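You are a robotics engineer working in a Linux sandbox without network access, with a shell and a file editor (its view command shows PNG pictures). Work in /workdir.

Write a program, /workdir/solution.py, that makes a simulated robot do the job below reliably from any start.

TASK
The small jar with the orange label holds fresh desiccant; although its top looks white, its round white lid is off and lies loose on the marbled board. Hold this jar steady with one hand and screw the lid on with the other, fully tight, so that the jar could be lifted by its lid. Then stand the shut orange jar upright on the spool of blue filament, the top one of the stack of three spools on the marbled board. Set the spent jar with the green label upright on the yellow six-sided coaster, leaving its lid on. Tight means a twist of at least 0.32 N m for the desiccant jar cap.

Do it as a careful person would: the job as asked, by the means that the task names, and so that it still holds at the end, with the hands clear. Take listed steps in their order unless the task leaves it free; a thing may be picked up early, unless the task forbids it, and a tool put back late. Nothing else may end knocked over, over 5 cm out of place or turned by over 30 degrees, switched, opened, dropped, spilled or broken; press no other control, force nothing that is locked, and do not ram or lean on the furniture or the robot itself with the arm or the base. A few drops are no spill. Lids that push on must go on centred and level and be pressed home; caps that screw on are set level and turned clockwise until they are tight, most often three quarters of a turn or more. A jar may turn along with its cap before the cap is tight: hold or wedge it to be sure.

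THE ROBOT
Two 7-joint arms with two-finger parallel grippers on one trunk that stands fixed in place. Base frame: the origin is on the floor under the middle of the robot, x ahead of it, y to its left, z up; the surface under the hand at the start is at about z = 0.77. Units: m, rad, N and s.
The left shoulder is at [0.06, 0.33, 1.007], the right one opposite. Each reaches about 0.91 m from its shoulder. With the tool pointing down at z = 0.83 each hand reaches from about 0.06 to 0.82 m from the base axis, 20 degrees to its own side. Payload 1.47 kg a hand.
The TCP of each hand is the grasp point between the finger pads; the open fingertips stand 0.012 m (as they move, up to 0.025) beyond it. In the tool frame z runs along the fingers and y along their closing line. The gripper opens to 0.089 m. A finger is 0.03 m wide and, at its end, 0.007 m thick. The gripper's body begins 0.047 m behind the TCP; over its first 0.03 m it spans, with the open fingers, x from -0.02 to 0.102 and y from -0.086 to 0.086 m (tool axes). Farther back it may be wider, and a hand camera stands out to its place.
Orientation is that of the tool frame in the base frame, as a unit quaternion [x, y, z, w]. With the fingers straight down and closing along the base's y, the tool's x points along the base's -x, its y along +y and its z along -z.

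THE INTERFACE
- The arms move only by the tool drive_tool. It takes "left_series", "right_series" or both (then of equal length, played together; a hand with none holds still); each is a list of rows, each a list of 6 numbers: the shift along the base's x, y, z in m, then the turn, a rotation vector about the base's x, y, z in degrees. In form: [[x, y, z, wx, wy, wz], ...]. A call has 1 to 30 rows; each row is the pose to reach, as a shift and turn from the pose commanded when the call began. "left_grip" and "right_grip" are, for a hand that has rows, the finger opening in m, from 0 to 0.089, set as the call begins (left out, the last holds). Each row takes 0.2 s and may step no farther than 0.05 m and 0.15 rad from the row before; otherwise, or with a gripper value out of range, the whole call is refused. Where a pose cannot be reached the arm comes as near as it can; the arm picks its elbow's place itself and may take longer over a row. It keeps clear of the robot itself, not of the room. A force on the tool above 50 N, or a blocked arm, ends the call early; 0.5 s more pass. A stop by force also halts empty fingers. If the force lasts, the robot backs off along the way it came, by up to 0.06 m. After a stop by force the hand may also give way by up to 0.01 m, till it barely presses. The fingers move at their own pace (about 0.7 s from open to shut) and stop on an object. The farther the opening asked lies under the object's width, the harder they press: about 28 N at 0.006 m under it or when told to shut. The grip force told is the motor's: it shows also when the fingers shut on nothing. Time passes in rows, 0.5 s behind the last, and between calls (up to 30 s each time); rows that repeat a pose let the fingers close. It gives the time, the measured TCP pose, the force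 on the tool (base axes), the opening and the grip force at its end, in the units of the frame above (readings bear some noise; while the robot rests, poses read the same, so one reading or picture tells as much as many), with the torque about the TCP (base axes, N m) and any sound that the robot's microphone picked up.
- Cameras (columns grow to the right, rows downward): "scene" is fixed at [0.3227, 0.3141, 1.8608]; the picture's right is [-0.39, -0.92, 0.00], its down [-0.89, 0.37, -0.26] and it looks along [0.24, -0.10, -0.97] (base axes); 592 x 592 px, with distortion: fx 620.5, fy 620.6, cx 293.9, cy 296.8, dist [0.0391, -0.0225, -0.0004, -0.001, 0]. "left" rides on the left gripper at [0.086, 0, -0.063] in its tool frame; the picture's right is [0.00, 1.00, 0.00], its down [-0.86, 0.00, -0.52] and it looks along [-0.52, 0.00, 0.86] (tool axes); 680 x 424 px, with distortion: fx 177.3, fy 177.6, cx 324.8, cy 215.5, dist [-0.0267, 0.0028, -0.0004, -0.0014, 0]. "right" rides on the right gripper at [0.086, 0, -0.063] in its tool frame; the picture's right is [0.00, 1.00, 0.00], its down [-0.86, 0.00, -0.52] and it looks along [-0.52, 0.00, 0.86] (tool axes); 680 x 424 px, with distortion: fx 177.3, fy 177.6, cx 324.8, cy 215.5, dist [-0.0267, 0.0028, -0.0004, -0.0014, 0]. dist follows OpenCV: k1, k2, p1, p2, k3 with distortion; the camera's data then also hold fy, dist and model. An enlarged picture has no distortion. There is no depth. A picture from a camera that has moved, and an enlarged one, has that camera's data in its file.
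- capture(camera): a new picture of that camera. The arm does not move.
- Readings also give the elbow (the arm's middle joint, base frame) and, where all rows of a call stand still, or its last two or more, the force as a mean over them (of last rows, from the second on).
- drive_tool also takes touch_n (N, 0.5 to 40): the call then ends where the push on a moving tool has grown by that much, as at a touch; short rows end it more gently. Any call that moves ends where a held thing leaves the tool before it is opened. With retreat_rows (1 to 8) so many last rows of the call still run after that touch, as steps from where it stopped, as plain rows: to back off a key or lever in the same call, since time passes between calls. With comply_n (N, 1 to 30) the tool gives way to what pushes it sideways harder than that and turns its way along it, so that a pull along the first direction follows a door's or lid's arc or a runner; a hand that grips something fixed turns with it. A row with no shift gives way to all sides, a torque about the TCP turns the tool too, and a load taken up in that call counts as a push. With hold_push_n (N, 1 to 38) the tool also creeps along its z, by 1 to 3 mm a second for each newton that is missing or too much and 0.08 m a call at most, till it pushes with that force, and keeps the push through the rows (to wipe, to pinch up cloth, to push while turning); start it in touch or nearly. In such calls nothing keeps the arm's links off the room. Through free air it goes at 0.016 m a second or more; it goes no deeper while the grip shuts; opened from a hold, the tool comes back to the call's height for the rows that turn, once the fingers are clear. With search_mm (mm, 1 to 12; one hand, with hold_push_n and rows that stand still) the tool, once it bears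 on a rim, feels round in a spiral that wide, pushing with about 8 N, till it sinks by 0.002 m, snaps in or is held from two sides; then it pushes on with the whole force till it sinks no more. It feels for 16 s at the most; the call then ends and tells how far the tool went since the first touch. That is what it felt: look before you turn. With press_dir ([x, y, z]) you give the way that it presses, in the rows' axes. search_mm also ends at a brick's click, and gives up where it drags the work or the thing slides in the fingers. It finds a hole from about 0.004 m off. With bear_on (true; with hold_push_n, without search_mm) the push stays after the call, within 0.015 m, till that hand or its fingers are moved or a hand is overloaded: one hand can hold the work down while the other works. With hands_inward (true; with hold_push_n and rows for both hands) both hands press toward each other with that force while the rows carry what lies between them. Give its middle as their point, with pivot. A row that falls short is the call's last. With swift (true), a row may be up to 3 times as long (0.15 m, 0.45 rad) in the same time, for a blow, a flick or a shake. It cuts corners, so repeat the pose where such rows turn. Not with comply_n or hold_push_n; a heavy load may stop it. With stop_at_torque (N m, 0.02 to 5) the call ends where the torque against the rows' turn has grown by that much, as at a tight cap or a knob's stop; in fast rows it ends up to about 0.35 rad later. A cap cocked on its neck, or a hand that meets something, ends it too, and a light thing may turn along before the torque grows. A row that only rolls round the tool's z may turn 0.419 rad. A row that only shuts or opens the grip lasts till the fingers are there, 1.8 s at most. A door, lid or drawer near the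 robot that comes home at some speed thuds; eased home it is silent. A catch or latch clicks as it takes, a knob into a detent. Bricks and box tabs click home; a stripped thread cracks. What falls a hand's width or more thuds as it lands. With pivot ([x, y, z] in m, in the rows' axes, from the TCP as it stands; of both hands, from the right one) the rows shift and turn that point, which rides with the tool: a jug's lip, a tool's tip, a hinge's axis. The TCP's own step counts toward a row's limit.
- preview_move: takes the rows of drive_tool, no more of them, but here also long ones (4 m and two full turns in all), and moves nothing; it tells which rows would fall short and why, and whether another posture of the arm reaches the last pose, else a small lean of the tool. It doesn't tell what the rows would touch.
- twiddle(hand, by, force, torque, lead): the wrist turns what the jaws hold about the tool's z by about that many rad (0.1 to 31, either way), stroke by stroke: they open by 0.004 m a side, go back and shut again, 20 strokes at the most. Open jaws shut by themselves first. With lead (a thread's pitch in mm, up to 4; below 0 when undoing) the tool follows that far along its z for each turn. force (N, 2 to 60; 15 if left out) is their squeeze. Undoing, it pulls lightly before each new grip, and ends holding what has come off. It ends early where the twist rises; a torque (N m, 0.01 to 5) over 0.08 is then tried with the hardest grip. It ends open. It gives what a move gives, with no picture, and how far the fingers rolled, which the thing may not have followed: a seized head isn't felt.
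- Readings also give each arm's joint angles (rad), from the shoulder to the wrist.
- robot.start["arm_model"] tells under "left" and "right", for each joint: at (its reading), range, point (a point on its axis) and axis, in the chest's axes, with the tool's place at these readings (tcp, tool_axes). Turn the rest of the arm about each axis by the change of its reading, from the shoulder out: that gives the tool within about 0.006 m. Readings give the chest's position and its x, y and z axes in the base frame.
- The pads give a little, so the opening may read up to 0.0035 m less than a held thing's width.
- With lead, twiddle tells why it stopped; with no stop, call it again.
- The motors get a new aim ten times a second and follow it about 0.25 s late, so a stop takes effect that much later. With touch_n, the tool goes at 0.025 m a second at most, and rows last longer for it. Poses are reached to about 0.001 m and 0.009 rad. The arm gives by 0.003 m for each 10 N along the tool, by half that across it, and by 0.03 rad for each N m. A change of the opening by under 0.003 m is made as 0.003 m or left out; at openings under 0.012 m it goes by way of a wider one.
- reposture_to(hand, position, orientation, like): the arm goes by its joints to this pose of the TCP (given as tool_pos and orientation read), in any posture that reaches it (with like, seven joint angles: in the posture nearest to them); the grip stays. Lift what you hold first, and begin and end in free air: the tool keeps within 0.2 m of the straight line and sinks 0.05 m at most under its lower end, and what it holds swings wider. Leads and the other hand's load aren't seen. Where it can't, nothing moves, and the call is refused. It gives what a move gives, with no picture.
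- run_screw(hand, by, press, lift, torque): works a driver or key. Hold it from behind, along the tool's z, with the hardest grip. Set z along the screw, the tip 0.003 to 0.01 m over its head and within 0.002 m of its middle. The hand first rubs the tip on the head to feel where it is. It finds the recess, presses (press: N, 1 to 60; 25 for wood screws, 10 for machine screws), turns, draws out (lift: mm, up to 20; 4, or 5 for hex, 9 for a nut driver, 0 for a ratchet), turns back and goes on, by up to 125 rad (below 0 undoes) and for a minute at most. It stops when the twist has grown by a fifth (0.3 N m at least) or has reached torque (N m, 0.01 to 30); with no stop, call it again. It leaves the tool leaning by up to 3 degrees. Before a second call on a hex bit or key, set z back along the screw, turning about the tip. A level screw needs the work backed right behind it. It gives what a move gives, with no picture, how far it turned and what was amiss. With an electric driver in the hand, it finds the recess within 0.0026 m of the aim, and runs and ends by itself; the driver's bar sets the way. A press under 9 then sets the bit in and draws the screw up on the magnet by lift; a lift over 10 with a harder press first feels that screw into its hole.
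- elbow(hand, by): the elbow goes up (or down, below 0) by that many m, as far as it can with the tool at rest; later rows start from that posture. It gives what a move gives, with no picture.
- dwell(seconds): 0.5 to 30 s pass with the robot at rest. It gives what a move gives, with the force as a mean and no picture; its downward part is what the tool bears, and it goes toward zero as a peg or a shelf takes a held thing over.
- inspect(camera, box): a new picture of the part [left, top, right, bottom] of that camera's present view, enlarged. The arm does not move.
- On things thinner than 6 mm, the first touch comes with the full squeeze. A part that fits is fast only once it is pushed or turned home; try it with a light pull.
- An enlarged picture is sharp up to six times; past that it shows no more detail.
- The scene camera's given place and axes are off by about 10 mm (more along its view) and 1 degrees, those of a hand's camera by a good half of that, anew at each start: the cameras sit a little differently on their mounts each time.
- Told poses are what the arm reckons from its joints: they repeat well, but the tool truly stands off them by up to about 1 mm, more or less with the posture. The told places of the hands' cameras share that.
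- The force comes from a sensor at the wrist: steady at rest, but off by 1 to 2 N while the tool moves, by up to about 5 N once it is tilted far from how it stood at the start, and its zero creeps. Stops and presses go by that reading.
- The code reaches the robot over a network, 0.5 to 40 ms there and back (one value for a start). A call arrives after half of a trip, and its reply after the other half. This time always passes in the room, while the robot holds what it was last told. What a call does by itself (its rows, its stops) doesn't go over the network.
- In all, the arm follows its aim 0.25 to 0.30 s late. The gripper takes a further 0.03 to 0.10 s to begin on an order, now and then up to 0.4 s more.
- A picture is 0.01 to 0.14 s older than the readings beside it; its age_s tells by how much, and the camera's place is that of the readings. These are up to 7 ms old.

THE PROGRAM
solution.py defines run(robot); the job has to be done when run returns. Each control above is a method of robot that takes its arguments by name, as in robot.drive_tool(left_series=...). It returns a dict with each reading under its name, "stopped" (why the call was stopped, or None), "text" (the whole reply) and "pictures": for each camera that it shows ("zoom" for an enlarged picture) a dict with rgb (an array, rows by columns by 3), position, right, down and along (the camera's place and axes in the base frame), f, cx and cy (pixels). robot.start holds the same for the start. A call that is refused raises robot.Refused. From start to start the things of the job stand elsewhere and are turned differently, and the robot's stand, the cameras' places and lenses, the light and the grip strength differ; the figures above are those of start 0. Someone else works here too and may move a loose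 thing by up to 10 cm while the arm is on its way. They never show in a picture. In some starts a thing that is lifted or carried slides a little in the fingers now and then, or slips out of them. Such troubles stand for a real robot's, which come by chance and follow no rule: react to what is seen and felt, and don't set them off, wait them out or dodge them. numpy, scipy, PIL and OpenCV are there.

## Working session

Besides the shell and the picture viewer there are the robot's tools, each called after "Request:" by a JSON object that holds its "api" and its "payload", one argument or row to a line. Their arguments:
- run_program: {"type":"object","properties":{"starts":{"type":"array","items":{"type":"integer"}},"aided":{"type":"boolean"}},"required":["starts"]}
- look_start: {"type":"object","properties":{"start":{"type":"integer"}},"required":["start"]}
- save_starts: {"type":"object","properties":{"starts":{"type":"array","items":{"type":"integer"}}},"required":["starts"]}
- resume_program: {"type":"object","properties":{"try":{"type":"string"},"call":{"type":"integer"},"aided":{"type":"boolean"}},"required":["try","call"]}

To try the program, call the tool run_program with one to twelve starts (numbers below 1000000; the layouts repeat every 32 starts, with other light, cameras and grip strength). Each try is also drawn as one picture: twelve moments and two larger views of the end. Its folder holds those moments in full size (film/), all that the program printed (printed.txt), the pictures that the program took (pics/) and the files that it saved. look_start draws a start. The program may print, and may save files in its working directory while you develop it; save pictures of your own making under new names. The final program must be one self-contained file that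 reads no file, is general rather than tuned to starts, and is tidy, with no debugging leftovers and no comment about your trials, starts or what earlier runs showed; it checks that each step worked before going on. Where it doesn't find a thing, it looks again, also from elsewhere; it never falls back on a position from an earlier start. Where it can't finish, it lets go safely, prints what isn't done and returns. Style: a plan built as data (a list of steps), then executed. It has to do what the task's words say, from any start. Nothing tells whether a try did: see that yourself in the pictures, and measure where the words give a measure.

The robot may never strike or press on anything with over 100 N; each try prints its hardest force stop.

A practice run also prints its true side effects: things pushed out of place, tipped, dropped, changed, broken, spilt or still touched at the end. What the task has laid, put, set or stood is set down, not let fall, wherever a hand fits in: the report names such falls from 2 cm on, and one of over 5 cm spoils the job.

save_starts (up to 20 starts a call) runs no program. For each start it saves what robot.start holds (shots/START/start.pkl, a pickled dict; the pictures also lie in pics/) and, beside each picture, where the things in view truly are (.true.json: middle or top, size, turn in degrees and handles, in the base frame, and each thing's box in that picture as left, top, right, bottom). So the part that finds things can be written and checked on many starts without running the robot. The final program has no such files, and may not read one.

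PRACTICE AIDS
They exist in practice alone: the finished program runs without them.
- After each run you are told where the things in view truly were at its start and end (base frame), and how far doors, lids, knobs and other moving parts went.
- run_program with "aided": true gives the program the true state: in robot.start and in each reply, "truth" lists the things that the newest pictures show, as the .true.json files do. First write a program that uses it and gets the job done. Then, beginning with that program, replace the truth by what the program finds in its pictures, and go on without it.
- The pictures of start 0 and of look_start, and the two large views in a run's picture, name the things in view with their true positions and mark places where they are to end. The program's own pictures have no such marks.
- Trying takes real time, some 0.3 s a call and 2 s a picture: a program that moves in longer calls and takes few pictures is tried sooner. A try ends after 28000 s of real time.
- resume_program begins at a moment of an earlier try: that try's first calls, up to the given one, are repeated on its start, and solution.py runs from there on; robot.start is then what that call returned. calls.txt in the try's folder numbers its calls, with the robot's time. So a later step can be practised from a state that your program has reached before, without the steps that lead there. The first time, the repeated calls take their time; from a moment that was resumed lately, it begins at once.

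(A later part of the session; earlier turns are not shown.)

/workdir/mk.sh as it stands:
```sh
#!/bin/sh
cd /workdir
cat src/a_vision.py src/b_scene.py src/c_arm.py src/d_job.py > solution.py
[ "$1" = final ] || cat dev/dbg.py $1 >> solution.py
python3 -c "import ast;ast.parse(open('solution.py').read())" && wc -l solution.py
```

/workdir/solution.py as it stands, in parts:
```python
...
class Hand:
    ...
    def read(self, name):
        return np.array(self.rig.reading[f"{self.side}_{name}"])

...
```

```bash
cd /workdir && ./mk.sh final && awk 'length>120' solution.py | wc -l && python3 - <<'E'
import ast,re,collections
s=open('solution.py').read(); t=ast.parse(s)
words=collections.Counter(re.findall(r'[A-Za-z_]\w*',s))
defs=[n.name for n in ast.walk(t) if isinstance(n,(ast.FunctionDef,ast.ClassDef))]
for n in t.body:
    if isinstance(n,ast.Assign):
        defs+=[x.id for x in ast.walk(n.targets[0]) if isinstance(x,ast.Name)]
print('unused:',[d for d in defs if words[d]<2 and not d.startswith('__')])
E
grep -nE "open\(|truth|pickle|sleep|TODO|debug|trial|print\(" solution.py
```

```text
1296 solution.py
0
unused: ['run']
1197:        print(f"the lid is tight after {turned:.0f} degrees, at {max(twists):.2f} N m")
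1290:            print(f"{step.words}: {trouble}")
1294:                print(f"while letting go: {trouble}")
1296:    print("not done: " + "; ".join(undone) if undone else "all done")
```

Request:
{"api": "run_program", "payload": {
  "starts": [84,85,86,87,88,89,90,91,92,93,94,95]
}}

```text
start 84: the program ran to its end; ended at 212 s after 165 calls; force stops 0; side effects: none; picture: runs/041_start84/film.png
truly, at the start (base frame, m): desiccant jar middle [0.427, 0.294, 0.815], turned -178.0 degrees; filament spool middle [0.815, 0.382, 0.951], turned -10.0 degrees; desiccant jar middle [0.5, 0.42, 0.815], turned -90.0 degrees; hexagon coaster middle [0.549, 0.575, 0.789], turned -101.0 degrees; desktop computer middle [0.05, 0.865, 1.005], turned 0.0 degrees; desktop computer power button middle [0.26, 0.776, 0.891], slid to -0.0 (shut 0.0, open 0.003); first filament printer head middle [0.646, 0.07, 0.945], slid to 0.0 (shut 0.0, open 0.235); desiccant jar cap middle [0.39, 0.2, 0.792], turned -90.0 degrees; memory stick middle [0.523, 0.03, 0.812], turned 90.0 degrees; first filament printer home button middle [0.494, -0.105, 0.821], slid to -0.0 (shut 0.0, open 0.003); mute key middle [0.18, 0.705, 0.791], slid to -0.0 (shut 0.0, open 0.003); lock key middle [0.18, 0.686, 0.791], slid to -0.0 (shut 0.0, open 0.003); first filament printer heat button middle [0.494, -0.131, 0.821], slid to -0.0 (shut 0.0, open 0.003); end key middle [0.153, 0.705, 0.791], slid to -0.0 (shut 0.0, open 0.003); print key middle [0.153, 0.686, 0.791], slid to -0.0 (shut 0.0, open 0.003); save key middle [0.18, 0.667, 0.791], slid to -0.0 (shut 0.0, open 0.003)
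truly, at the end (base frame, m): desiccant jar middle [0.789, 0.387, 1.013], turned -119.0 degrees; filament spool middle [0.815, 0.382, 0.951], turned -10.0 degrees; desiccant jar middle [0.548, 0.575, 0.822], turned -90.0 degrees; hexagon coaster middle [0.549, 0.575, 0.789], turned -100.0 degrees; first filament printer home button middle [0.494, -0.105, 0.821], slid to -0.0 (shut 0.0, open 0.003); first filament printer heat button middle [0.494, -0.131, 0.821], slid to -0.0 (shut 0.0, open 0.003); first filament printer feed button middle [0.494, -0.156, 0.821], slid to -0.0 (shut 0.0, open 0.003); memory stick middle [0.523, 0.03, 0.812], turned 90.0 degrees; first filament printer print button middle [0.494, -0.182, 0.821], slid to -0.0 (shut 0.0, open 0.003); first filament printer stop button middle [0.494, -0.207, 0.821], slid to -0.0 (shut 0.0, open 0.003); first filament printer first levelling wheel middle [0.62, 0.035, 0.853], turned to 0.0 degrees (shut -90.0, open 90.0); first filament printer head middle [0.646, 0.07, 0.945], slid to 0.0 (shut 0.0, open 0.235); first filament printer second levelling wheel middle [0.62, -0.141, 0.853], turned to 0.0 degrees (shut -90.0, open 90.0); desiccant jar cap middle [0.548, 0.575, 0.849], turned -90.0 degrees; first filament printer feed tube middle [0.697, -0.025, 0.977]; first filament printer middle [0.68, -0.012, 1.098], turned -90.0 degrees
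truly, parts that move: desktop computer power button slides from 0 (shut) to 3 (open) mm: -0 at the start, -0 to -0 on the way, -0 at the end; first filament printer head slides from 0 (shut) to 235 (open) mm: 0 at the start, 0 to 0 on the way, 0 at the end; first filament printer home button slides from 0 (shut) to 3 (open) mm: -0 at the start, -0 to -0 on the way, -0 at the end; mute key slides from 0 (shut) to 3 (open) mm: -0 at the start, -0 to -0 on the way, -0 at the end; lock key slides from 0 (shut) to 3 (open) mm: -0 at the start, -0 to -0 on the way, -0 at the end; first filament printer heat button slides from 0 (shut) to 3 (open) mm: -0 at the start, -0 to -0 on the way, -0 at the end; end key slides from 0 (shut) to 3 (open) mm: -0 at the start, -0 to -0 on the way, -0 at the end; print key slides from 0 (shut) to 3 (open) mm: -0 at the start, -0 to -0 on the way, -0 at the end
the lid is tight after 265 degrees, at 0.56 N m
all done

start 85: the program ran to its end; ended at 235 s after 192 calls; force stops 0; side effects: none; picture: runs/041_start85/film.png
truly, at the start (base frame, m): desiccant jar middle [0.4, 0.34, 0.815], turned 174.0 degrees; filament spool middle [0.865, 0.432, 0.951], turned -10.0 degrees; desiccant jar middle [0.55, 0.47, 0.815], turned -90.0 degrees; hexagon coaster middle [0.601, 0.348, 0.789], turned 110.0 degrees; desiccant jar cap middle [0.55, 0.47, 0.842], turned -90.0 degrees; first filament printer home button middle [0.544, -0.055, 0.821], slid to -0.0 (shut 0.0, open 0.003); first filament printer heat button middle [0.544, -0.081, 0.821], slid to -0.0 (shut 0.0, open 0.003); memory stick middle [0.573, 0.08, 0.812], turned 90.0 degrees; first filament printer feed button middle [0.544, -0.106, 0.821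], slid to -0.0 (shut 0.0, open 0.003); desiccant jar cap middle [0.44, 0.25, 0.792], turned -90.0 degrees; first filament printer head middle [0.696, 0.12, 0.945], slid to 0.0 (shut 0.0, open 0.235); first filament printer print button middle [0.544, -0.132, 0.821], slid to -0.0 (shut 0.0, open 0.003); next key middle [0.23, 0.679, 0.791], slid to -0.0 (shut 0.0, open 0.003)
truly, at the end (base frame, m): desiccant jar middle [0.836, 0.435, 1.013], turned -125.0 degrees; filament spool middle [0.865, 0.432, 0.951], turned -10.0 degrees; desiccant jar middle [0.6, 0.35, 0.822], turned -90.0 degrees; hexagon coaster middle [0.601, 0.348, 0.789], turned 110.0 degrees; first filament printer home button middle [0.544, -0.055, 0.821], slid to -0.0 (shut 0.0, open 0.003); first filament printer heat button middle [0.544, -0.081, 0.821], slid to -0.0 (shut 0.0, open 0.003); first filament printer feed button middle [0.544, -0.106, 0.821], slid to -0.0 (shut 0.0, open 0.003); first filament printer print button middle [0.544, -0.132, 0.821], slid to -0.0 (shut 0.0, open 0.003); first filament printer stop button middle [0.544, -0.157, 0.821], slid to -0.0 (shut 0.0, open 0.003); first filament printer file button middle [0.57, -0.16, 0.836], slid to -0.0 (shut 0.0, open 0.003); memory stick middle [0.573, 0.08, 0.812], turned 90.0 degrees; desiccant jar cap middle [0.6, 0.35, 0.849], turned -90.0 degrees; first filament printer second levelling wheel middle [0.67, -0.091, 0.853], turned to 0.0 degrees (shut -90.0, open 90.0); first filament printer power switch middle [0.655, -0.148, 0.838], turned to -9.0 degrees (shut -9.0, open 9.0); first filament printer first levelling wheel middle [0.67, 0.085, 0.853], turned to 0.0 degrees (shut -90.0, open 90.0); first filament printer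 head middle [0.696, 0.12, 0.945], slid to 0.0 (shut 0.0, open 0.235)
truly, parts that move: first filament printer home button slides from 0 (shut) to 3 (open) mm: -0 at the start, -0 to -0 on the way, -0 at the end; first filament printer heat button slides from 0 (shut) to 3 (open) mm: -0 at the start, -0 to -0 on the way, -0 at the end; first filament printer feed button slides from 0 (shut) to 3 (open) mm: -0 at the start, -0 to -0 on the way, -0 at the end; first filament printer head slides from 0 (shut) to 235 (open) mm: 0 at the start, 0 to 0 on the way, 0 at the end; first filament printer print button slides from 0 (shut) to 3 (open) mm: -0 at the start, -0 to -0 on the way, -0 at the end; next key slides from 0 (shut) to 3 (open) mm: -0 at the start, -0 to -0 on the way, -0 at the end; first filament printer stop button slides from 0 (shut) to 3 (open) mm: -0 at the start, -0 to -0 on the way, -0 at the end; first filament printer file button slides from 0 (shut) to 3 (open) mm: -0 at the start, -0 to -0 on the way, -0 at the end
stand the orange jar where both hands can work: the orange jar is no longer where it was
the lid is tight after 266 degrees, at 0.58 N m
all done

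start 86: the program ran to its end; ended at 227 s after 188 calls; force stops 0; side effects: none; picture: runs/041_start86/film.png
truly, at the start (base frame, m): desiccant jar middle [0.396, 0.282, 0.815], turned 93.0 degrees; filament spool middle [0.865, 0.382, 0.951], turned -10.0 degrees; desiccant jar middle [0.55, 0.42, 0.815], turned -90.0 degrees; hexagon coaster middle [0.468, 0.531, 0.789], turned -25.0 degrees; desiccant jar cap middle [0.55, 0.42, 0.842], turned -90.0 degrees; next key middle [0.23, 0.629, 0.791], slid to -0.0 (shut 0.0, open 0.003); down key middle [0.203, 0.629, 0.791], slid to -0.0 (shut 0.0, open 0.003); desktop computer power button middle [0.31, 0.776, 0.891], slid to -0.0 (shut 0.0, open 0.003); back key middle [0.177, 0.629, 0.791], slid to -0.0 (shut 0.0, open 0.003); up key middle [0.203, 0.648, 0.791], slid to -0.0 (shut 0.0, open 0.003)
truly, at the end (base frame, m): desiccant jar middle [0.837, 0.387, 1.013], turned 149.0 degrees; filament spool middle [0.865, 0.382, 0.951], turned -10.0 degrees; desiccant jar middle [0.468, 0.531, 0.822], turned -90.0 degrees; hexagon coaster middle [0.468, 0.531, 0.789], turned -25.0 degrees; first filament printer home button middle [0.544, -0.105, 0.821], slid to -0.0 (shut 0.0, open 0.003); first filament printer heat button middle [0.544, -0.131, 0.821], slid to -0.0 (shut 0.0, open 0.003); first filament printer feed button middle [0.544, -0.156, 0.821], slid to -0.0 (shut 0.0, open 0.003); memory stick middle [0.573, 0.03, 0.812], turned 90.0 degrees; first filament printer print button middle [0.544, -0.182, 0.821], slid to -0.0 (shut 0.0, open 0.003); desiccant jar cap middle [0.468, 0.531, 0.849], turned -90.0 degrees; first filament printer stop button middle [0.544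, -0.207, 0.821], slid to -0.0 (shut 0.0, open 0.003); first filament printer file button middle [0.57, -0.21, 0.836], slid to -0.0 (shut 0.0, open 0.003); first filament printer first levelling wheel middle [0.67, 0.035, 0.853], turned to 0.0 degrees (shut -90.0, open 90.0); first filament printer head middle [0.696, 0.07, 0.945], slid to 0.0 (shut 0.0, open 0.235); first filament printer second levelling wheel middle [0.67, -0.141, 0.853], turned to 0.0 degrees (shut -90.0, open 90.0); first filament printer power switch middle [0.655, -0.198, 0.838], turned to -9.0 degrees (shut -9.0, open 9.0)
truly, parts that move: next key slides from 0 (shut) to 3 (open) mm: -0 at the start, -0 to -0 on the way, -0 at the end; down key slides from 0 (shut) to 3 (open) mm: -0 at the start, -0 to -0 on the way, -0 at the end; desktop computer power button slides from 0 (shut) to 3 (open) mm: -0 at the start, -0 to -0 on the way, -0 at the end; back key slides from 0 (shut) to 3 (open) mm: -0 at the start, -0 to -0 on the way, -0 at the end; up key slides from 0 (shut) to 3 (open) mm: -0 at the start, -0 to -0 on the way, -0 at the end; first filament printer home button slides from 0 (shut) to 3 (open) mm: -0 at the start, -0 to -0 on the way, -0 at the end; first filament printer heat button slides from 0 (shut) to 3 (open) mm: -0 at the start, -0 to -0 on the way, -0 at the end; first filament printer feed button slides from 0 (shut) to 3 (open) mm: -0 at the start, -0 to -0 on the way, -0 at the end
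the lid is tight after 266 degrees, at 0.53 N m
all done

start 87: the program ran to its end; ended at 313 s after 247 calls; force stops 0; side effects: none; picture: runs/041_start87/film.png
truly, at the start (base frame, m): desiccant jar middle [0.343, 0.409, 0.815], turned -50.0 degrees; filament spool middle [0.815, 0.432, 0.951], turned -10.0 degrees; desiccant jar middle [0.5, 0.47, 0.815], turned -90.0 degrees; hexagon coaster middle [0.391, 0.541, 0.789], turned 74.0 degrees; desiccant jar cap middle [0.5, 0.47, 0.842], turned -90.0 degrees; first filament printer home button middle [0.494, -0.055, 0.821], slid to -0.0 (shut 0.0, open 0.003); first filament printer heat button middle [0.494, -0.081, 0.821], slid to -0.0 (shut 0.0, open 0.003); first filament printer head middle [0.646, 0.12, 0.945], slid to 0.0 (shut 0.0, open 0.235); first filament printer feed button middle [0.494, -0.106, 0.821], slid to -0.0 (shut 0.0, open 0.003); memory stick middle [0.523, 0.08, 0.812], turned 90.0 degrees; first filament printer print button middle [0.494, -0.132, 0.821], slid to -0.0 (shut 0.0, open 0.003); first filament printer feed tube middle [0.697, 0.025, 0.977]; first filament printer stop button middle [0.494, -0.157, 0.821], slid to -0.0 (shut 0.0, open 0.003); first filament printer file button middle [0.52, -0.16, 0.836], slid to -0.0 (shut 0.0, open 0.003); desiccant jar cap middle [0.39, 0.25, 0.792], turned -90.0 degrees; first filament printer first levelling wheel middle [0.62, 0.085, 0.853], turned to 0.0 degrees (shut -90.0, open 90.0)
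truly, at the end (base frame, m): desiccant jar middle [0.788, 0.435, 1.013], turned 99.0 degrees; filament spool middle [0.815, 0.432, 0.951], turned -10.0 degrees; desiccant jar middle [0.39, 0.541, 0.822], turned -90.0 degrees; hexagon coaster middle [0.391, 0.541, 0.789], turned 74.0 degrees; first filament printer home button middle [0.494, -0.055, 0.821], slid to -0.0 (shut 0.0, open 0.003); first filament printer heat button middle [0.494, -0.081, 0.821], slid to -0.0 (shut 0.0, open 0.003); first filament printer feed button middle [0.494, -0.106, 0.821], slid to -0.0 (shut 0.0, open 0.003); first filament printer print button middle [0.494, -0.132, 0.821], slid to -0.0 (shut 0.0, open 0.003); first filament printer stop button middle [0.494, -0.157, 0.821], slid to -0.0 (shut 0.0, open 0.003); first filament printer file button middle [0.52, -0.16, 0.836], slid to -0.0 (shut 0.0, open 0.003); memory stick middle [0.523, 0.08, 0.812], turned 90.0 degrees; desiccant jar cap middle [0.39, 0.541, 0.849], turned -90.0 degrees; first filament printer second levelling wheel middle [0.62, -0.091, 0.853], turned to 0.0 degrees (shut -90.0, open 90.0); first filament printer power switch middle [0.605, -0.148, 0.838], turned to -9.0 degrees (shut -9.0, open 9.0); first filament printer first levelling wheel middle [0.62, 0.085, 0.853], turned to 0.0 degrees (shut -90.0, open 90.0); first filament printer head middle [0.646, 0.12, 0.945], slid to 0.0 (shut 0.0, open 0.235)
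truly, parts that move: first filament printer home button slides from 0 (shut) to 3 (open) mm: -0 at the start, -0 to -0 on the way, -0 at the end; first filament printer heat button slides from 0 (shut) to 3 (open) mm: -0 at the start, -0 to -0 on the way, -0 at the end; first filament printer head slides from 0 (shut) to 235 (open) mm: 0 at the start, 0 to 0 on the way, 0 at the end; first filament printer feed button slides from 0 (shut) to 3 (open) mm: -0 at the start, -0 to -0 on the way, -0 at the end; first filament printer print button slides from 0 (shut) to 3 (open) mm: -0 at the start, -0 to -0 on the way, -0 at the end; first filament printer stop button slides from 0 (shut) to 3 (open) mm: -0 at the start, -0 to -0 on the way, -0 at the end; first filament printer file button slides from 0 (shut) to 3 (open) mm: -0 at the start, -0 to -0 on the way, -0 at the end; first filament printer first levelling wheel turns from -90 (shut) to 90 (open) degrees: 0 at the start, 0 to 0 on the way, 0 at the end
stand the orange jar where both hands can work: the orange jar is not in the hand
the lid is tight after 267 degrees, at 0.55 N m
stand the orange jar on the blue spool: the orange jar has slid in the fingers
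all done

start 88: the program ran to its end; ended at 245 s after 199 calls; force stops 0; side effects: none; picture: runs/041_start88/film.png
truly, at the start (base frame, m): desiccant jar middle [0.499, 0.278, 0.815], turned -104.0 degrees; filament spool middle [0.865, 0.382, 0.951], turned -10.0 degrees; desiccant jar middle [0.55, 0.42, 0.815], turned -90.0 degrees; hexagon coaster middle [0.609, 0.3, 0.789], turned 148.0 degrees; desiccant jar cap middle [0.55, 0.42, 0.842], turned -90.0 degrees
truly, at the end (base frame, m): desiccant jar middle [0.837, 0.387, 1.013], turned -46.0 degrees; filament spool middle [0.865, 0.382, 0.951], turned -10.0 degrees; desiccant jar middle [0.608, 0.302, 0.822], turned -90.0 degrees; hexagon coaster middle [0.609, 0.3, 0.789], turned 148.0 degrees; first filament printer home button middle [0.544, -0.105, 0.821], slid to -0.0 (shut 0.0, open 0.003); first filament printer heat button middle [0.544, -0.131, 0.821], slid to -0.0 (shut 0.0, open 0.003); first filament printer feed button middle [0.544, -0.156, 0.821], slid to -0.0 (shut 0.0, open 0.003); memory stick middle [0.573, 0.03, 0.812], turned 90.0 degrees; first filament printer print button middle [0.544, -0.182, 0.821], slid to -0.0 (shut 0.0, open 0.003); first filament printer stop button middle [0.544, -0.207, 0.821], slid to -0.0 (shut 0.0, open 0.003); first filament printer file button middle [0.57, -0.21, 0.836], slid to -0.0 (shut 0.0, open 0.003); desiccant jar cap middle [0.608, 0.302, 0.849], turned -90.0 degrees; first filament printer first levelling wheel middle [0.67, 0.035, 0.853], turned to 0.0 degrees (shut -90.0, open 90.0); first filament printer head middle [0.696, 0.07, 0.945], slid to 0.0 (shut 0.0, open 0.235); first filament printer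 second levelling wheel middle [0.67, -0.141, 0.853], turned to 0.0 degrees (shut -90.0, open 90.0); first filament printer power switch middle [0.655, -0.198, 0.838], turned to -9.0 degrees (shut -9.0, open 9.0)
truly, parts that move: first filament printer home button slides from 0 (shut) to 3 (open) mm: -0 at the start, -0 to -0 on the way, -0 at the end; first filament printer heat button slides from 0 (shut) to 3 (open) mm: -0 at the start, -0 to -0 on the way, -0 at the end; first filament printer feed button slides from 0 (shut) to 3 (open) mm: -0 at the start, -0 to -0 on the way, -0 at the end; first filament printer print button slides from 0 (shut) to 3 (open) mm: -0 at the start, -0 to -0 on the way, -0 at the end; first filament printer stop button slides from 0 (shut) to 3 (open) mm: -0 at the start, -0 to -0 on the way, -0 at the end; first filament printer file button slides from 0 (shut) to 3 (open) mm: -0 at the start, -0 to -0 on the way, -0 at the end; first filament printer first levelling wheel turns from -90 (shut) to 90 (open) degrees: 0 at the start, 0 to 0 on the way, 0 at the end; first filament printer head slides from 0 (shut) to 235 (open) mm: 0 at the start, 0 to 0 on the way, 0 at the end
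the lid is tight after 263 degrees, at 0.53 N m
all done

start 89: the program ran to its end; ended at 317 s after 259 calls; force stops 0; side effects: none; picture: runs/041_start89/film.png
truly, at the start (base frame, m): desiccant jar middle [0.35, 0.358, 0.815], turned -36.0 degrees; filament spool middle [0.815, 0.382, 0.951], turned -10.0 degrees; desiccant jar middle [0.5, 0.42, 0.815], turned -90.0 degrees; hexagon coaster middle [0.615, 0.482, 0.789], turned -48.0 degrees; first filament printer head middle [0.646, 0.07, 0.945], slid to 0.0 (shut 0.0, open 0.235); desiccant jar cap middle [0.5, 0.42, 0.842], turned -90.0 degrees; memory stick middle [0.523, 0.03, 0.812], turned 90.0 degrees; first filament printer home button middle [0.494, -0.105, 0.821], slid to -0.0 (shut 0.0, open 0.003); desiccant jar cap middle [0.39, 0.2, 0.792], turned -90.0 degrees; first filament printer feed tube middle [0.697, -0.025, 0.977]; first filament printer heat button middle [0.494, -0.131, 0.821], slid to -0.0 (shut 0.0, open 0.003)
truly, at the end (base frame, m): desiccant jar middle [0.777, 0.389, 1.013], turned 55.0 degrees; filament spool middle [0.815, 0.382, 0.951], turned -10.0 degrees; desiccant jar middle [0.62, 0.492, 0.822], turned -109.0 degrees; hexagon coaster middle [0.623, 0.493, 0.789], turned -40.0 degrees; first filament printer home button middle [0.494, -0.105, 0.821], slid to -0.0 (shut 0.0, open 0.003); first filament printer heat button middle [0.494, -0.131, 0.821], slid to -0.0 (shut 0.0, open 0.003); first filament printer feed button middle [0.494, -0.156, 0.821], slid to -0.0 (shut 0.0, open 0.003); memory stick middle [0.523, 0.03, 0.812], turned 90.0 degrees; first filament printer print button middle [0.494, -0.182, 0.821], slid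 to -0.0 (shut 0.0, open 0.003); first filament printer stop button middle [0.494, -0.207, 0.821], slid to -0.0 (shut 0.0, open 0.003); first filament printer file button middle [0.52, -0.21, 0.836], slid to -0.0 (shut 0.0, open 0.003); first filament printer first levelling wheel middle [0.62, 0.035, 0.853], turned to 0.0 degrees (shut -90.0, open 90.0); first filament printer head middle [0.646, 0.07, 0.945], slid to 0.0 (shut 0.0, open 0.235); first filament printer second levelling wheel middle [0.62, -0.141, 0.853], turned to 0.0 degrees (shut -90.0, open 90.0); first filament printer feed tube middle [0.697, -0.025, 0.977]; desiccant jar cap middle [0.777, 0.389, 1.04], turned 96.0 degrees
truly, parts that move: first filament printer head slides from 0 (shut) to 235 (open) mm: 0 at the start, 0 to 0 on the way, 0 at the end; first filament printer home button slides from 0 (shut) to 3 (open) mm: -0 at the start, -0 to -0 on the way, -0 at the end; first filament printer heat button slides from 0 (shut) to 3 (open) mm: -0 at the start, -0 to -0 on the way, -0 at the end; first filament printer feed button slides from 0 (shut) to 3 (open) mm: -0 at the start, -0 to -0 on the way, -0 at the end; first filament printer print button slides from 0 (shut) to 3 (open) mm: -0 at the start, -0 to -0 on the way, -0 at the end; first filament printer stop button slides from 0 (shut) to 3 (open) mm: -0 at the start, -0 to -0 on the way, -0 at the end; first filament printer file button slides from 0 (shut) to 3 (open) mm: -0 at the start, -0 to -0 on the way, -0 at the end; first filament printer first levelling wheel turns from -90 (shut) to 90 (open) degrees: 0 at the start, 0 to 0 on the way, 0 at the end
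stand the orange jar where both hands can work: the orange jar has met something too early
the lid is tight after 264 degrees, at 0.52 N m
set the green jar on the coaster: the green jar has slid in the fingers
all done

start 90: the program ran to its end; ended at 236 s after 189 calls; force stops 0; side effects: none; picture: runs/041_start90/film.png
truly, at the start (base frame, m): desiccant jar middle [0.478, 0.315, 0.815], turned -38.0 degrees; filament spool middle [0.815, 0.382, 0.951], turned -10.0 degrees; desiccant jar middle [0.5, 0.42, 0.815], turned -90.0 degrees; hexagon coaster middle [0.585, 0.325, 0.789], turned -80.0 degrees; first filament printer head middle [0.646, 0.07, 0.945], slid to 0.0 (shut 0.0, open 0.235); memory stick middle [0.523, 0.03, 0.812], turned 90.0 degrees; desiccant jar cap middle [0.39, 0.2, 0.792], turned -90.0 degrees; desiccant jar cap middle [0.5, 0.42, 0.842], turned -90.0 degrees; first filament printer feed tube middle [0.697, -0.025, 0.977]; first filament printer first levelling wheel middle [0.62, 0.035, 0.853], turned to 0.0 degrees (shut -90.0, open 90.0); first filament printer extruder lever middle [0.731, 0.065, 1.011], turned to 0.0 degrees (shut 0.0, open 40.0); first filament printer gantry middle [0.707, 0.029, 0.962], slid to -0.0004 (shut -0.012, open 0.2); first filament printer home button middle [0.494, -0.105, 0.821], slid to -0.0 (shut 0.0, open 0.003); first filament printer heat button middle [0.494, -0.131, 0.821], slid to -0.0 (shut 0.0, open 0.003); first filament printer feed button middle [0.494, -0.156, 0.821], slid to -0.0 (shut 0.0, open 0.003); first filament printer middle [0.68, -0.012, 1.098], turned -90.0 degrees
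truly, at the end (base frame, m): desiccant jar middle [0.788, 0.387, 1.013], turned 22.0 degrees; filament spool middle [0.815, 0.382, 0.951], turned -10.0 degrees; desiccant jar middle [0.583, 0.327, 0.822], turned -101.0 degrees; hexagon coaster middle [0.585, 0.325, 0.789], turned -80.0 degrees; first filament printer home button middle [0.494, -0.105, 0.821], slid to -0.0 (shut 0.0, open 0.003); first filament printer heat button middle [0.494, -0.131, 0.821], slid to -0.0 (shut 0.0, open 0.003); first filament printer feed button middle [0.494, -0.156, 0.821], slid to -0.0 (shut 0.0, open 0.003); memory stick middle [0.523, 0.03, 0.812], turned 90.0 degrees; first filament printer print button middle [0.494, -0.182, 0.821], slid to -0.0 (shut 0.0, open 0.003); first filament printer stop button middle [0.494, -0.207, 0.821], slid to -0.0 (shut 0.0, open 0.003); first filament printer file button middle [0.52, -0.21, 0.836], slid to -0.0 (shut 0.0, open 0.003); first filament printer first levelling wheel middle [0.62, 0.035, 0.853], turned to 0.0 degrees (shut -90.0, open 90.0); first filament printer head middle [0.646, 0.07, 0.945], slid to 0.0 (shut 0.0, open 0.235); first filament printer second levelling wheel middle [0.62, -0.141, 0.853], turned to 0.0 degrees (shut -90.0, open 90.0); desiccant jar cap middle [0.583, 0.327, 0.849], turned -101.0 degrees; first filament printer power switch middle [0.605, -0.198, 0.838], turned to -9.0 degrees (shut -9.0, open 9.0)
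truly, parts that move: first filament printer head slides from 0 (shut) to 235 (open) mm: 0 at the start, 0 to 0 on the way, 0 at the end; first filament printer first levelling wheel turns from -90 (shut) to 90 (open) degrees: 0 at the start, 0 to 0 on the way, 0 at the end; first filament printer extruder lever turns from 0 (shut) to 40 (open) degrees: 0 at the start, 0 to 0 on the way, 0 at the end; first filament printer gantry slides from -12 (shut) to 200 (open) mm: -0.4 at the start, -0.4 to -0.4 on the way, -0.4 at the end; first filament printer home button slides from 0 (shut) to 3 (open) mm: -0 at the start, -0 to -0 on the way, -0 at the end; first filament printer heat button slides from 0 (shut) to 3 (open) mm: -0 at the start, -0 to -0 on the way, -0 at the end; first filament printer feed button slides from 0 (shut) to 3 (open) mm: -0 at the start, -0 to -0 on the way, -0 at the end; first filament printer print button slides from 0 (shut) to 3 (open) mm: -0 at the start, -0 to -0 on the way, -0 at the end
the lid is tight after 265 degrees, at 0.58 N m
all done

start 91: the program ran to its end; ended at 221 s after 172 calls; force stops 0; side effects: none; picture: runs/041_start91/film.png
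truly, at the start (base frame, m): desiccant jar middle [0.422, 0.36, 0.815], turned -3.0 degrees; filament spool middle [0.765, 0.432, 0.951], turned -10.0 degrees; desiccant jar middle [0.45, 0.47, 0.815], turned -90.0 degrees; hexagon coaster middle [0.303, 0.585, 0.789], turned 92.0 degrees; desiccant jar cap middle [0.45, 0.47, 0.842], turned -90.0 degrees; first filament printer head middle [0.596, 0.12, 0.945], slid to 0.0 (shut 0.0, open 0.235); first filament printer feed tube middle [0.647, 0.025, 0.977]; first filament printer home button middle [0.444, -0.055, 0.821], slid to -0.0 (shut 0.0, open 0.003); first filament printer heat button middle [0.444, -0.081, 0.821], slid to -0.0 (shut 0.0, open 0.003); first filament printer feed button middle [0.444, -0.106, 0.821], slid to -0.0 (shut 0.0, open 0.003); memory stick middle [0.473, 0.08, 0.812], turned 90.0 degrees; first filament printer gantry middle [0.657, 0.079, 0.962], slid to -0.0004 (shut -0.012, open 0.2); first filament printer print button middle [0.444, -0.132, 0.821], slid to -0.0 (shut 0.0, open 0.003); first filament printer extruder lever middle [0.681, 0.115, 1.011], turned to 0.0 degrees (shut 0.0, open 40.0); first filament printer file button middle [0.47, -0.16, 0.836], slid to -0.0 (shut 0.0, open 0.003); first filament printer stop button middle [0.444, -0.157, 0.821], slid to -0.0 (shut 0.0, open 0.003)
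truly, at the end (base frame, m): desiccant jar middle [0.738, 0.436, 1.013], turned 130.0 degrees; filament spool middle [0.765, 0.432, 0.951], turned -10.0 degrees; desiccant jar middle [0.301, 0.586, 0.822], turned -90.0 degrees; hexagon coaster middle [0.303, 0.585, 0.789], turned 92.0 degrees; first filament printer home button middle [0.444, -0.055, 0.821], slid to -0.0 (shut 0.0, open 0.003); first filament printer heat button middle [0.444, -0.081, 0.821], slid to -0.0 (shut 0.0, open 0.003); first filament printer feed button middle [0.444, -0.106, 0.821], slid to -0.0 (shut 0.0, open 0.003); first filament printer print button middle [0.444, -0.132, 0.821], slid to -0.0 (shut 0.0, open 0.003); first filament printer stop button middle [0.444, -0.157, 0.821], slid to -0.0 (shut 0.0, open 0.003); first filament printer file button middle [0.47, -0.16, 0.836], slid to -0.0 (shut 0.0, open 0.003); memory stick middle [0.473, 0.08, 0.812], turned 90.0 degrees; first filament printer second levelling wheel middle [0.57, -0.091, 0.853], turned to 0.0 degrees (shut -90.0, open 90.0); first filament printer first levelling wheel middle [0.57, 0.085, 0.853], turned to 0.0 degrees (shut -90.0, open 90.0); first filament printer head middle [0.596, 0.12, 0.945], slid to 0.0 (shut 0.0, open 0.235); first filament printer feed tube middle [0.647, 0.025, 0.977]; first filament printer middle [0.63, 0.038, 1.098], turned -90.0 degrees
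truly, parts that move: first filament printer head slides from 0 (shut) to 235 (open) mm: 0 at the start, 0 to 0 on the way, 0 at the end; first filament printer home button slides from 0 (shut) to 3 (open) mm: -0 at the start, -0 to -0 on the way, -0 at the end; first filament printer heat button slides from 0 (shut) to 3 (open) mm: -0 at the start, -0 to -0 on the way, -0 at the end; first filament printer feed button slides from 0 (shut) to 3 (open) mm: -0 at the start, -0 to -0 on the way, -0 at the end; first filament printer gantry slides from -12 (shut) to 200 (open) mm: -0.4 at the start, -0.4 to -0.4 on the way, -0.4 at the end; first filament printer print button slides from 0 (shut) to 3 (open) mm: -0 at the start, -0 to -0 on the way, -0 at the end; first filament printer extruder lever turns from 0 (shut) to 40 (open) degrees: 0 at the start, 0 to 0 on the way, 0 at the end; first filament printer file button slides from 0 (shut) to 3 (open) mm: -0 at the start, -0 to -0 on the way, -0 at the end
the lid is tight after 265 degrees, at 0.53 N m
all done

start 92: the program ran to its end; ended at 266 s after 211 calls; force stops 0; side effects: none; picture: runs/041_start92/film.png
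truly, at the start (base frame, m): desiccant jar middle [0.352, 0.328, 0.815], turned -44.0 degrees; filament spool middle [0.815, 0.432, 0.951], turned -10.0 degrees; desiccant jar middle [0.5, 0.47, 0.815], turned -90.0 degrees; hexagon coaster middle [0.491, 0.361, 0.789], turned -39.0 degrees; desiccant jar cap middle [0.5, 0.47, 0.842], turned -90.0 degrees; desiccant jar cap middle [0.39, 0.25, 0.792], turned -90.0 degrees; first filament printer head middle [0.646, 0.12, 0.945], slid to 0.0 (shut 0.0, open 0.235); first filament printer home button middle [0.494, -0.055, 0.821], slid to -0.0 (shut 0.0, open 0.003)
truly, at the end (base frame, m): desiccant jar middle [0.789, 0.436, 1.013], turned 20.0 degrees; filament spool middle [0.815, 0.432, 0.951], turned -10.0 degrees; desiccant jar middle [0.492, 0.363, 0.822], turned -90.0 degrees; hexagon coaster middle [0.491, 0.361, 0.789], turned -39.0 degrees; first filament printer home button middle [0.494, -0.055, 0.821], slid to -0.0 (shut 0.0, open 0.003); first filament printer heat button middle [0.494, -0.081, 0.821], slid to -0.0 (shut 0.0, open 0.003); first filament printer feed button middle [0.494, -0.106, 0.821], slid to -0.0 (shut 0.0, open 0.003); first filament printer print button middle [0.494, -0.132, 0.821], slid to -0.0 (shut 0.0, open 0.003); first filament printer stop button middle [0.494, -0.157, 0.821], slid to -0.0 (shut 0.0, open 0.003); first filament printer file button middle [0.52, -0.16, 0.836], slid to -0.0 (shut 0.0, open 0.003); memory stick middle [0.523, 0.08, 0.812], turned 90.0 degrees; desiccant jar cap middle [0.492, 0.363, 0.849], turned -90.0 degrees; first filament printer second levelling wheel middle [0.62, -0.091, 0.853], turned to 0.0 degrees (shut -90.0, open 90.0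); first filament printer power switch middle [0.605, -0.148, 0.838], turned to -9.0 degrees (shut -9.0, open 9.0); first filament printer first levelling wheel middle [0.62, 0.085, 0.853], turned to 0.0 degrees (shut -90.0, open 90.0); first filament printer head middle [0.646, 0.12, 0.945], slid to 0.0 (shut 0.0, open 0.235)
truly, parts that move: first filament printer head slides from 0 (shut) to 235 (open) mm: 0 at the start, 0 to 0 on the way, 0 at the end; first filament printer home button slides from 0 (shut) to 3 (open) mm: -0 at the start, -0 to -0 on the way, -0 at the end; first filament printer heat button slides from 0 (shut) to 3 (open) mm: -0 at the start, -0 to -0 on the way, -0 at the end; first filament printer feed button slides from 0 (shut) to 3 (open) mm: -0 at the start, -0 to -0 on the way, -0 at the end; first filament printer print button slides from 0 (shut) to 3 (open) mm: -0 at the start, -0 to -0 on the way, -0 at the end; first filament printer stop button slides from 0 (shut) to 3 (open) mm: -0 at the start, -0 to -0 on the way, -0 at the end; first filament printer file button slides from 0 (shut) to 3 (open) mm: -0 at the start, -0 to -0 on the way, -0 at the end; first filament printer second levelling wheel turns from -90 (shut) to 90 (open) degrees: 0 at the start, 0 to 0 on the way, 0 at the end
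stand the orange jar where both hands can work: the orange jar is no longer where it was
the lid is tight after 263 degrees, at 0.53 N m
all done

start 93: the program ran to its end; ended at 364 s after 280 calls; force stops 0; side effects: none; picture: runs/041_start93/film.png
truly, at the start (base frame, m): desiccant jar middle [0.378, 0.327, 0.815], turned 113.0 degrees; filament spool middle [0.815, 0.382, 0.951], turned -10.0 degrees; desiccant jar middle [0.5, 0.42, 0.815], turned -90.0 degrees; hexagon coaster middle [0.48, 0.553, 0.789], turned -151.0 degrees; desiccant jar cap middle [0.5, 0.42, 0.842], turned -90.0 degrees; first filament printer head middle [0.646, 0.07, 0.945], slid to 0.0 (shut 0.0, open 0.235); memory stick middle [0.523, 0.03, 0.812], turned 90.0 degrees; first filament printer home button middle [0.494, -0.105, 0.821], slid to -0.0 (shut 0.0, open 0.003); desiccant jar cap middle [0.39, 0.2, 0.792], turned -90.0 degrees; first filament printer heat button middle [0.494, -0.131, 0.821], slid to -0.0 (shut 0.0, open 0.003); first filament printer feed tube middle [0.697, -0.025, 0.977]; desktop computer power button middle [0.26, 0.776, 0.891], slid to -0.0 (shut 0.0, open 0.003); first filament printer feed button middle [0.494, -0.156, 0.821], slid to -0.0 (shut 0.0, open 0.003); first filament printer first levelling wheel middle [0.62, 0.035, 0.853], turned to 0.0 degrees (shut -90.0, open 90.0); first filament printer gantry middle [0.707, 0.029, 0.962], slid to -0.0004 (shut -0.012, open 0.2); first filament printer extruder lever middle [0.731, 0.065, 1.011], turned to 0.0 degrees (shut 0.0, open 40.0)
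truly, at the end (base frame, m): desiccant jar middle [0.783, 0.394, 1.013], turned 143.0 degrees; filament spool middle [0.815, 0.382, 0.951], turned -10.0 degrees; desiccant jar middle [0.479, 0.553, 0.822], turned -89.0 degrees; hexagon coaster middle [0.48, 0.553, 0.789], turned -151.0 degrees; first filament printer home button middle [0.494, -0.105, 0.821], slid to -0.0 (shut 0.0, open 0.003); first filament printer heat button middle [0.494, -0.131, 0.821], slid to -0.0 (shut 0.0, open 0.003); first filament printer feed button middle [0.494, -0.156, 0.821], slid to -0.0 (shut 0.0, open 0.003); memory stick middle [0.523, 0.03, 0.812], turned 90.0 degrees; first filament printer print button middle [0.494, -0.182, 0.821], slid to -0.0 (shut 0.0, open 0.003); first filament printer stop button middle [0.494, -0.207, 0.821], slid to -0.0 (shut 0.0, open 0.003); first filament printer file button middle [0.52, -0.21, 0.836], slid to -0.0 (shut 0.0, open 0.003); first filament printer first levelling wheel middle [0.62, 0.035, 0.853], turned to 0.0 degrees (shut -90.0, open 90.0); first filament printer head middle [0.646, 0.07, 0.945], slid to 0.0 (shut 0.0, open 0.235); desiccant jar cap middle [0.479, 0.553, 0.849], turned -89.0 degrees; first filament printer second levelling wheel middle [0.62, -0.141, 0.853], turned to 0.0 degrees (shut -90.0, open 90.0); first filament printer power switch middle [0.605, -0.198, 0.838], turned to -9.0 degrees (shut -9.0, open 9.0)
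truly, parts that move: first filament printer head slides from 0 (shut) to 235 (open) mm: 0 at the start, 0 to 0 on the way, 0 at the end; first filament printer home button slides from 0 (shut) to 3 (open) mm: -0 at the start, -0 to -0 on the way, -0 at the end; first filament printer heat button slides from 0 (shut) to 3 (open) mm: -0 at the start, -0 to -0 on the way, -0 at the end; desktop computer power button slides from 0 (shut) to 3 (open) mm: -0 at the start, -0 to -0 on the way, -0 at the end; first filament printer feed button slides from 0 (shut) to 3 (open) mm: -0 at the start, -0 to -0 on the way, -0 at the end; first filament printer first levelling wheel turns from -90 (shut) to 90 (open) degrees: 0 at the start, 0 to 0 on the way, 0 at the end; first filament printer gantry slides from -12 (shut) to 200 (open) mm: -0.4 at the start, -0.4 to -0.4 on the way, -0.4 at the end; first filament printer extruder lever turns from 0 (shut) to 40 (open) degrees: 0 at the start, 0 to 0 on the way, 0 at the end
the lid is tight after 264 degrees, at 0.53 N m
stand the orange jar on the blue spool: stopped in row 4 (left hand): the held thing left the tool; the commanded pose is now the measured one
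stand the orange jar on the blue spool: stopped in row 6 (left hand): the held thing left the tool; the commanded pose is now the measured one
all done

start 94: the program ran to its end; ended at 336 s after 271 calls; force stops 0; side effects: none; picture: runs/041_start94/film.png
truly, at the start (base frame, m): desiccant jar middle [0.355, 0.431, 0.815], turned -146.0 degrees; filament spool middle [0.765, 0.432, 0.951], turned -10.0 degrees; desiccant jar middle [0.45, 0.47, 0.815], turned -90.0 degrees; hexagon coaster middle [0.519, 0.353, 0.789], turned -2.0 degrees; desiccant jar cap middle [0.45, 0.47, 0.842], turned -90.0 degrees; first filament printer head middle [0.596, 0.12, 0.945], slid to 0.0 (shut 0.0, open 0.235); first filament printer feed tube middle [0.647, 0.025, 0.977]; first filament printer home button middle [0.444, -0.055, 0.821], slid to -0.0 (shut 0.0, open 0.003); first filament printer heat button middle [0.444, -0.081, 0.821], slid to -0.0 (shut 0.0, open 0.003); first filament printer feed button middle [0.444, -0.106, 0.821], slid to -0.0 (shut 0.0, open 0.003); first filament printer gantry middle [0.657, 0.079, 0.962], slid to -0.0004 (shut -0.012, open 0.2); first filament printer extruder lever middle [0.681, 0.115, 1.011], turned to 0.0 degrees (shut 0.0, open 40.0); memory stick middle [0.473, 0.08, 0.812], turned 90.0 degrees; first filament printer print button middle [0.444, -0.132, 0.821], slid to -0.0 (shut 0.0, open 0.003); first filament printer file button middle [0.47, -0.16, 0.836], slid to -0.0 (shut 0.0, open 0.003); first filament printer middle [0.63, 0.038, 1.098], turned -90.0 degrees
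truly, at the end (base frame, m): desiccant jar middle [0.733, 0.435, 1.013], turned -51.0 degrees; filament spool middle [0.765, 0.432, 0.951], turned -10.0 degrees; desiccant jar middle [0.519, 0.354, 0.822], turned -90.0 degrees; hexagon coaster middle [0.519, 0.353, 0.789], turned -2.0 degrees; first filament printer home button middle [0.444, -0.055, 0.821], slid to -0.0 (shut 0.0, open 0.003); first filament printer heat button middle [0.444, -0.081, 0.821], slid to -0.0 (shut 0.0, open 0.003); first filament printer feed button middle [0.444, -0.106, 0.821], slid to -0.0 (shut 0.0, open 0.003); first filament printer print button middle [0.444, -0.132, 0.821], slid to -0.0 (shut 0.0, open 0.003); first filament printer stop button middle [0.444, -0.157, 0.821], slid to -0.0 (shut 0.0, open 0.003); first filament printer file button middle [0.47, -0.16, 0.836], slid to -0.0 (shut 0.0, open 0.003); memory stick middle [0.473, 0.08, 0.812], turned 90.0 degrees; first filament printer second levelling wheel middle [0.57, -0.091, 0.853], turned to 0.0 degrees (shut -90.0, open 90.0); first filament printer first levelling wheel middle [0.57, 0.085, 0.853], turned to 0.0 degrees (shut -90.0, open 90.0); first filament printer head middle [0.596, 0.12, 0.945], slid to 0.0 (shut 0.0, open 0.235); first filament printer feed tube middle [0.647, 0.025, 0.977]; first filament printer middle [0.63, 0.038, 1.098], turned -90.0 degrees
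truly, parts that move: first filament printer head slides from 0 (shut) to 235 (open) mm: 0 at the start, 0 to 0 on the way, 0 at the end; first filament printer home button slides from 0 (shut) to 3 (open) mm: -0 at the start, -0 to -0 on the way, -0 at the end; first filament printer heat button slides from 0 (shut) to 3 (open) mm: -0 at the start, -0 to -0 on the way, -0 at the end; first filament printer feed button slides from 0 (shut) to 3 (open) mm: -0 at the start, -0 to -0 on the way, -0 at the end; first filament printer gantry slides from -12 (shut) to 200 (open) mm: -0.4 at the start, -0.4 to -0.4 on the way, -0.4 at the end; first filament printer extruder lever turns from 0 (shut) to 40 (open) degrees: 0 at the start, 0 to 0 on the way, 0 at the end; first filament printer print button slides from 0 (shut) to 3 (open) mm: -0 at the start, -0 to -0 on the way, -0 at the end; first filament printer file button slides from 0 (shut) to 3 (open) mm: -0 at the start, -0 to -0 on the way, -0 at the end
the lid is tight after 267 degrees, at 0.54 N m
stand the orange jar on the blue spool: stopped in row 7 (left hand): the held thing left the tool; the commanded pose is now the measured one
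stand the orange jar where both hands can work: the orange jar has slid in the fingers
all done

start 95: the program ran to its end; ended at 234 s after 194 calls; force stops 0; side effects: none; picture: runs/041_start95/film.png
truly, at the start (base frame, m): desiccant jar middle [0.343, 0.283, 0.815], turned 148.0 degrees; filament spool middle [0.815, 0.382, 0.951], turned -10.0 degrees; desiccant jar middle [0.5, 0.42, 0.815], turned -90.0 degrees; hexagon coaster middle [0.36, 0.496, 0.789], turned -23.0 degrees; desiccant jar cap middle [0.5, 0.42, 0.842], turned -90.0 degrees; desktop computer power button middle [0.26, 0.776, 0.891], slid to -0.0 (shut 0.0, open 0.003); next key middle [0.18, 0.629, 0.791], slid to -0.0 (shut 0.0, open 0.003); down key middle [0.153, 0.629, 0.791], slid to -0.0 (shut 0.0, open 0.003); first filament printer head middle [0.646, 0.07, 0.945], slid to 0.0 (shut 0.0, open 0.235); save key middle [0.18, 0.667, 0.791], slid to -0.0 (shut 0.0, open 0.003); up key middle [0.153, 0.648, 0.791], slid to -0.0 (shut 0.0, open 0.003); back key middle [0.127, 0.629, 0.791], slid to -0.0 (shut 0.0, open 0.003)
truly, at the end (base frame, m): desiccant jar middle [0.789, 0.387, 1.013], turned -153.0 degrees; filament spool middle [0.815, 0.382, 0.951], turned -10.0 degrees; desiccant jar middle [0.359, 0.497, 0.822], turned -90.0 degrees; hexagon coaster middle [0.36, 0.496, 0.789], turned -23.0 degrees; first filament printer home button middle [0.494, -0.105, 0.821], slid to -0.0 (shut 0.0, open 0.003); first filament printer heat button middle [0.494, -0.131, 0.821], slid to -0.0 (shut 0.0, open 0.003); first filament printer feed button middle [0.494, -0.156, 0.821], slid to -0.0 (shut 0.0, open 0.003); memory stick middle [0.523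, 0.03, 0.812], turned 90.0 degrees; first filament printer print button middle [0.494, -0.182, 0.821], slid to -0.0 (shut 0.0, open 0.003); first filament printer stop button middle [0.494, -0.207, 0.821], slid to -0.0 (shut 0.0, open 0.003); first filament printer file button middle [0.52, -0.21, 0.836], slid to -0.0 (shut 0.0, open 0.003); desiccant jar cap middle [0.359, 0.497, 0.849], turned -90.0 degrees; first filament printer first levelling wheel middle [0.62, 0.035, 0.853], turned to 0.0 degrees (shut -90.0, open 90.0); first filament printer head middle [0.646, 0.07, 0.945], slid to 0.0 (shut 0.0, open 0.235); first filament printer second levelling wheel middle [0.62, -0.141, 0.853], turned to 0.0 degrees (shut -90.0, open 90.0); first filament printer power switch middle [0.605, -0.198, 0.838], turned to -9.0 degrees (shut -9.0, open 9.0)
truly, parts that move: desktop computer power button slides from 0 (shut) to 3 (open) mm: -0 at the start, -0 to -0 on the way, -0 at the end; next key slides from 0 (shut) to 3 (open) mm: -0 at the start, -0 to -0 on the way, -0 at the end; down key slides from 0 (shut) to 3 (open) mm: -0 at the start, -0 to -0 on the way, -0 at the end; first filament printer head slides from 0 (shut) to 235 (open) mm: 0 at the start, 0 to 0 on the way, 0 at the end; save key slides from 0 (shut) to 3 (open) mm: -0 at the start, -0 to -0 on the way, -0 at the end; up key slides from 0 (shut) to 3 (open) mm: -0 at the start, -0 to -0 on the way, -0 at the end; back key slides from 0 (shut) to 3 (open) mm: -0 at the start, -0 to -0 on the way, -0 at the end; first filament printer home button slides from 0 (shut) to 3 (open) mm: -0 at the start, -0 to -0 on the way, -0 at the end
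the lid is tight after 265 degrees, at 0.52 N m
all done
```

```bash
cd /workdir && cp -n solution.py final_041.py; cmp solution.py final_041.py && wc -l solution.py; ls runs | grep '^041'; for s in 85 87 89 92 93 94; do echo "== $s"; cat runs/041_start$s/printed.txt; done; cat dev/pl.py dev/pn.py
```

```text
1296 solution.py
041_start84
041_start85
041_start86
041_start87
041_start88
041_start89
041_start90
041_start91
041_start92
041_start93
041_start94
041_start95
== 85
stand the orange jar where both hands can work: the orange jar is no longer where it was
the lid is tight after 266 degrees, at 0.58 N m
all done
== 87
stand the orange jar where both hands can work: the orange jar is not in the hand
the lid is tight after 267 degrees, at 0.55 N m
stand the orange jar on the blue spool: the orange jar has slid in the fingers
all done
== 89
stand the orange jar where both hands can work: the orange jar has met something too early
the lid is tight after 264 degrees, at 0.52 N m
set the green jar on the coaster: the green jar has slid in the fingers
all done
== 92
stand the orange jar where both hands can work: the orange jar is no longer where it was
the lid is tight after 263 degrees, at 0.53 N m
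all done
== 93
the lid is tight after 264 degrees, at 0.53 N m
stand the orange jar on the blue spool: stopped in row 4 (left hand): the held thing left the tool; the commanded pose is now the measured one
stand the orange jar on the blue spool: stopped in row 6 (left hand): the held thing left the tool; the commanded pose is now the measured one
all done
== 94
the lid is tight after 267 degrees, at 0.54 N m
stand the orange jar on the blue spool: stopped in row 7 (left hand): the held thing left the tool; the commanded pose is now the measured one
stand the orange jar where both hands can work: the orange jar has slid in the fingers
all done
import sys,json,glob
for f in sorted(glob.glob(f'runs/{sys.argv[1]}/pics/*.json')):
    n=f.split('/')[-1][:-5]
    if int(n[:3])>=int(sys.argv[2]) and 'left' in n: print(n[:3],[round(x,2) for x in json.load(open(f))['position']],end='; ')
print()
import sys,json,glob
from PIL import Image,ImageDraw
run=sys.argv[1]; names=sys.argv[2:]
W,H,C=452,282,3
m=Image.new('RGB',(W*C,H*((len(names)+C-1)//C)))
for i,n in enumerate(names):
    f=glob.glob(f'runs/{run}/pics/{int(n):03d}_*.png')[0]
    im=Image.open(f).convert('RGB').resize((W,H))
    d=json.load(open(f[:-4]+'.json'))
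    ImageDraw.Draw(im).text((3,3),n+str([round(x,3) for x in d['position']]),fill=(255,0,255))
    m.paste(im,(W*(i%C),H*(i//C)))
m.save('/tmp/m.png')
```

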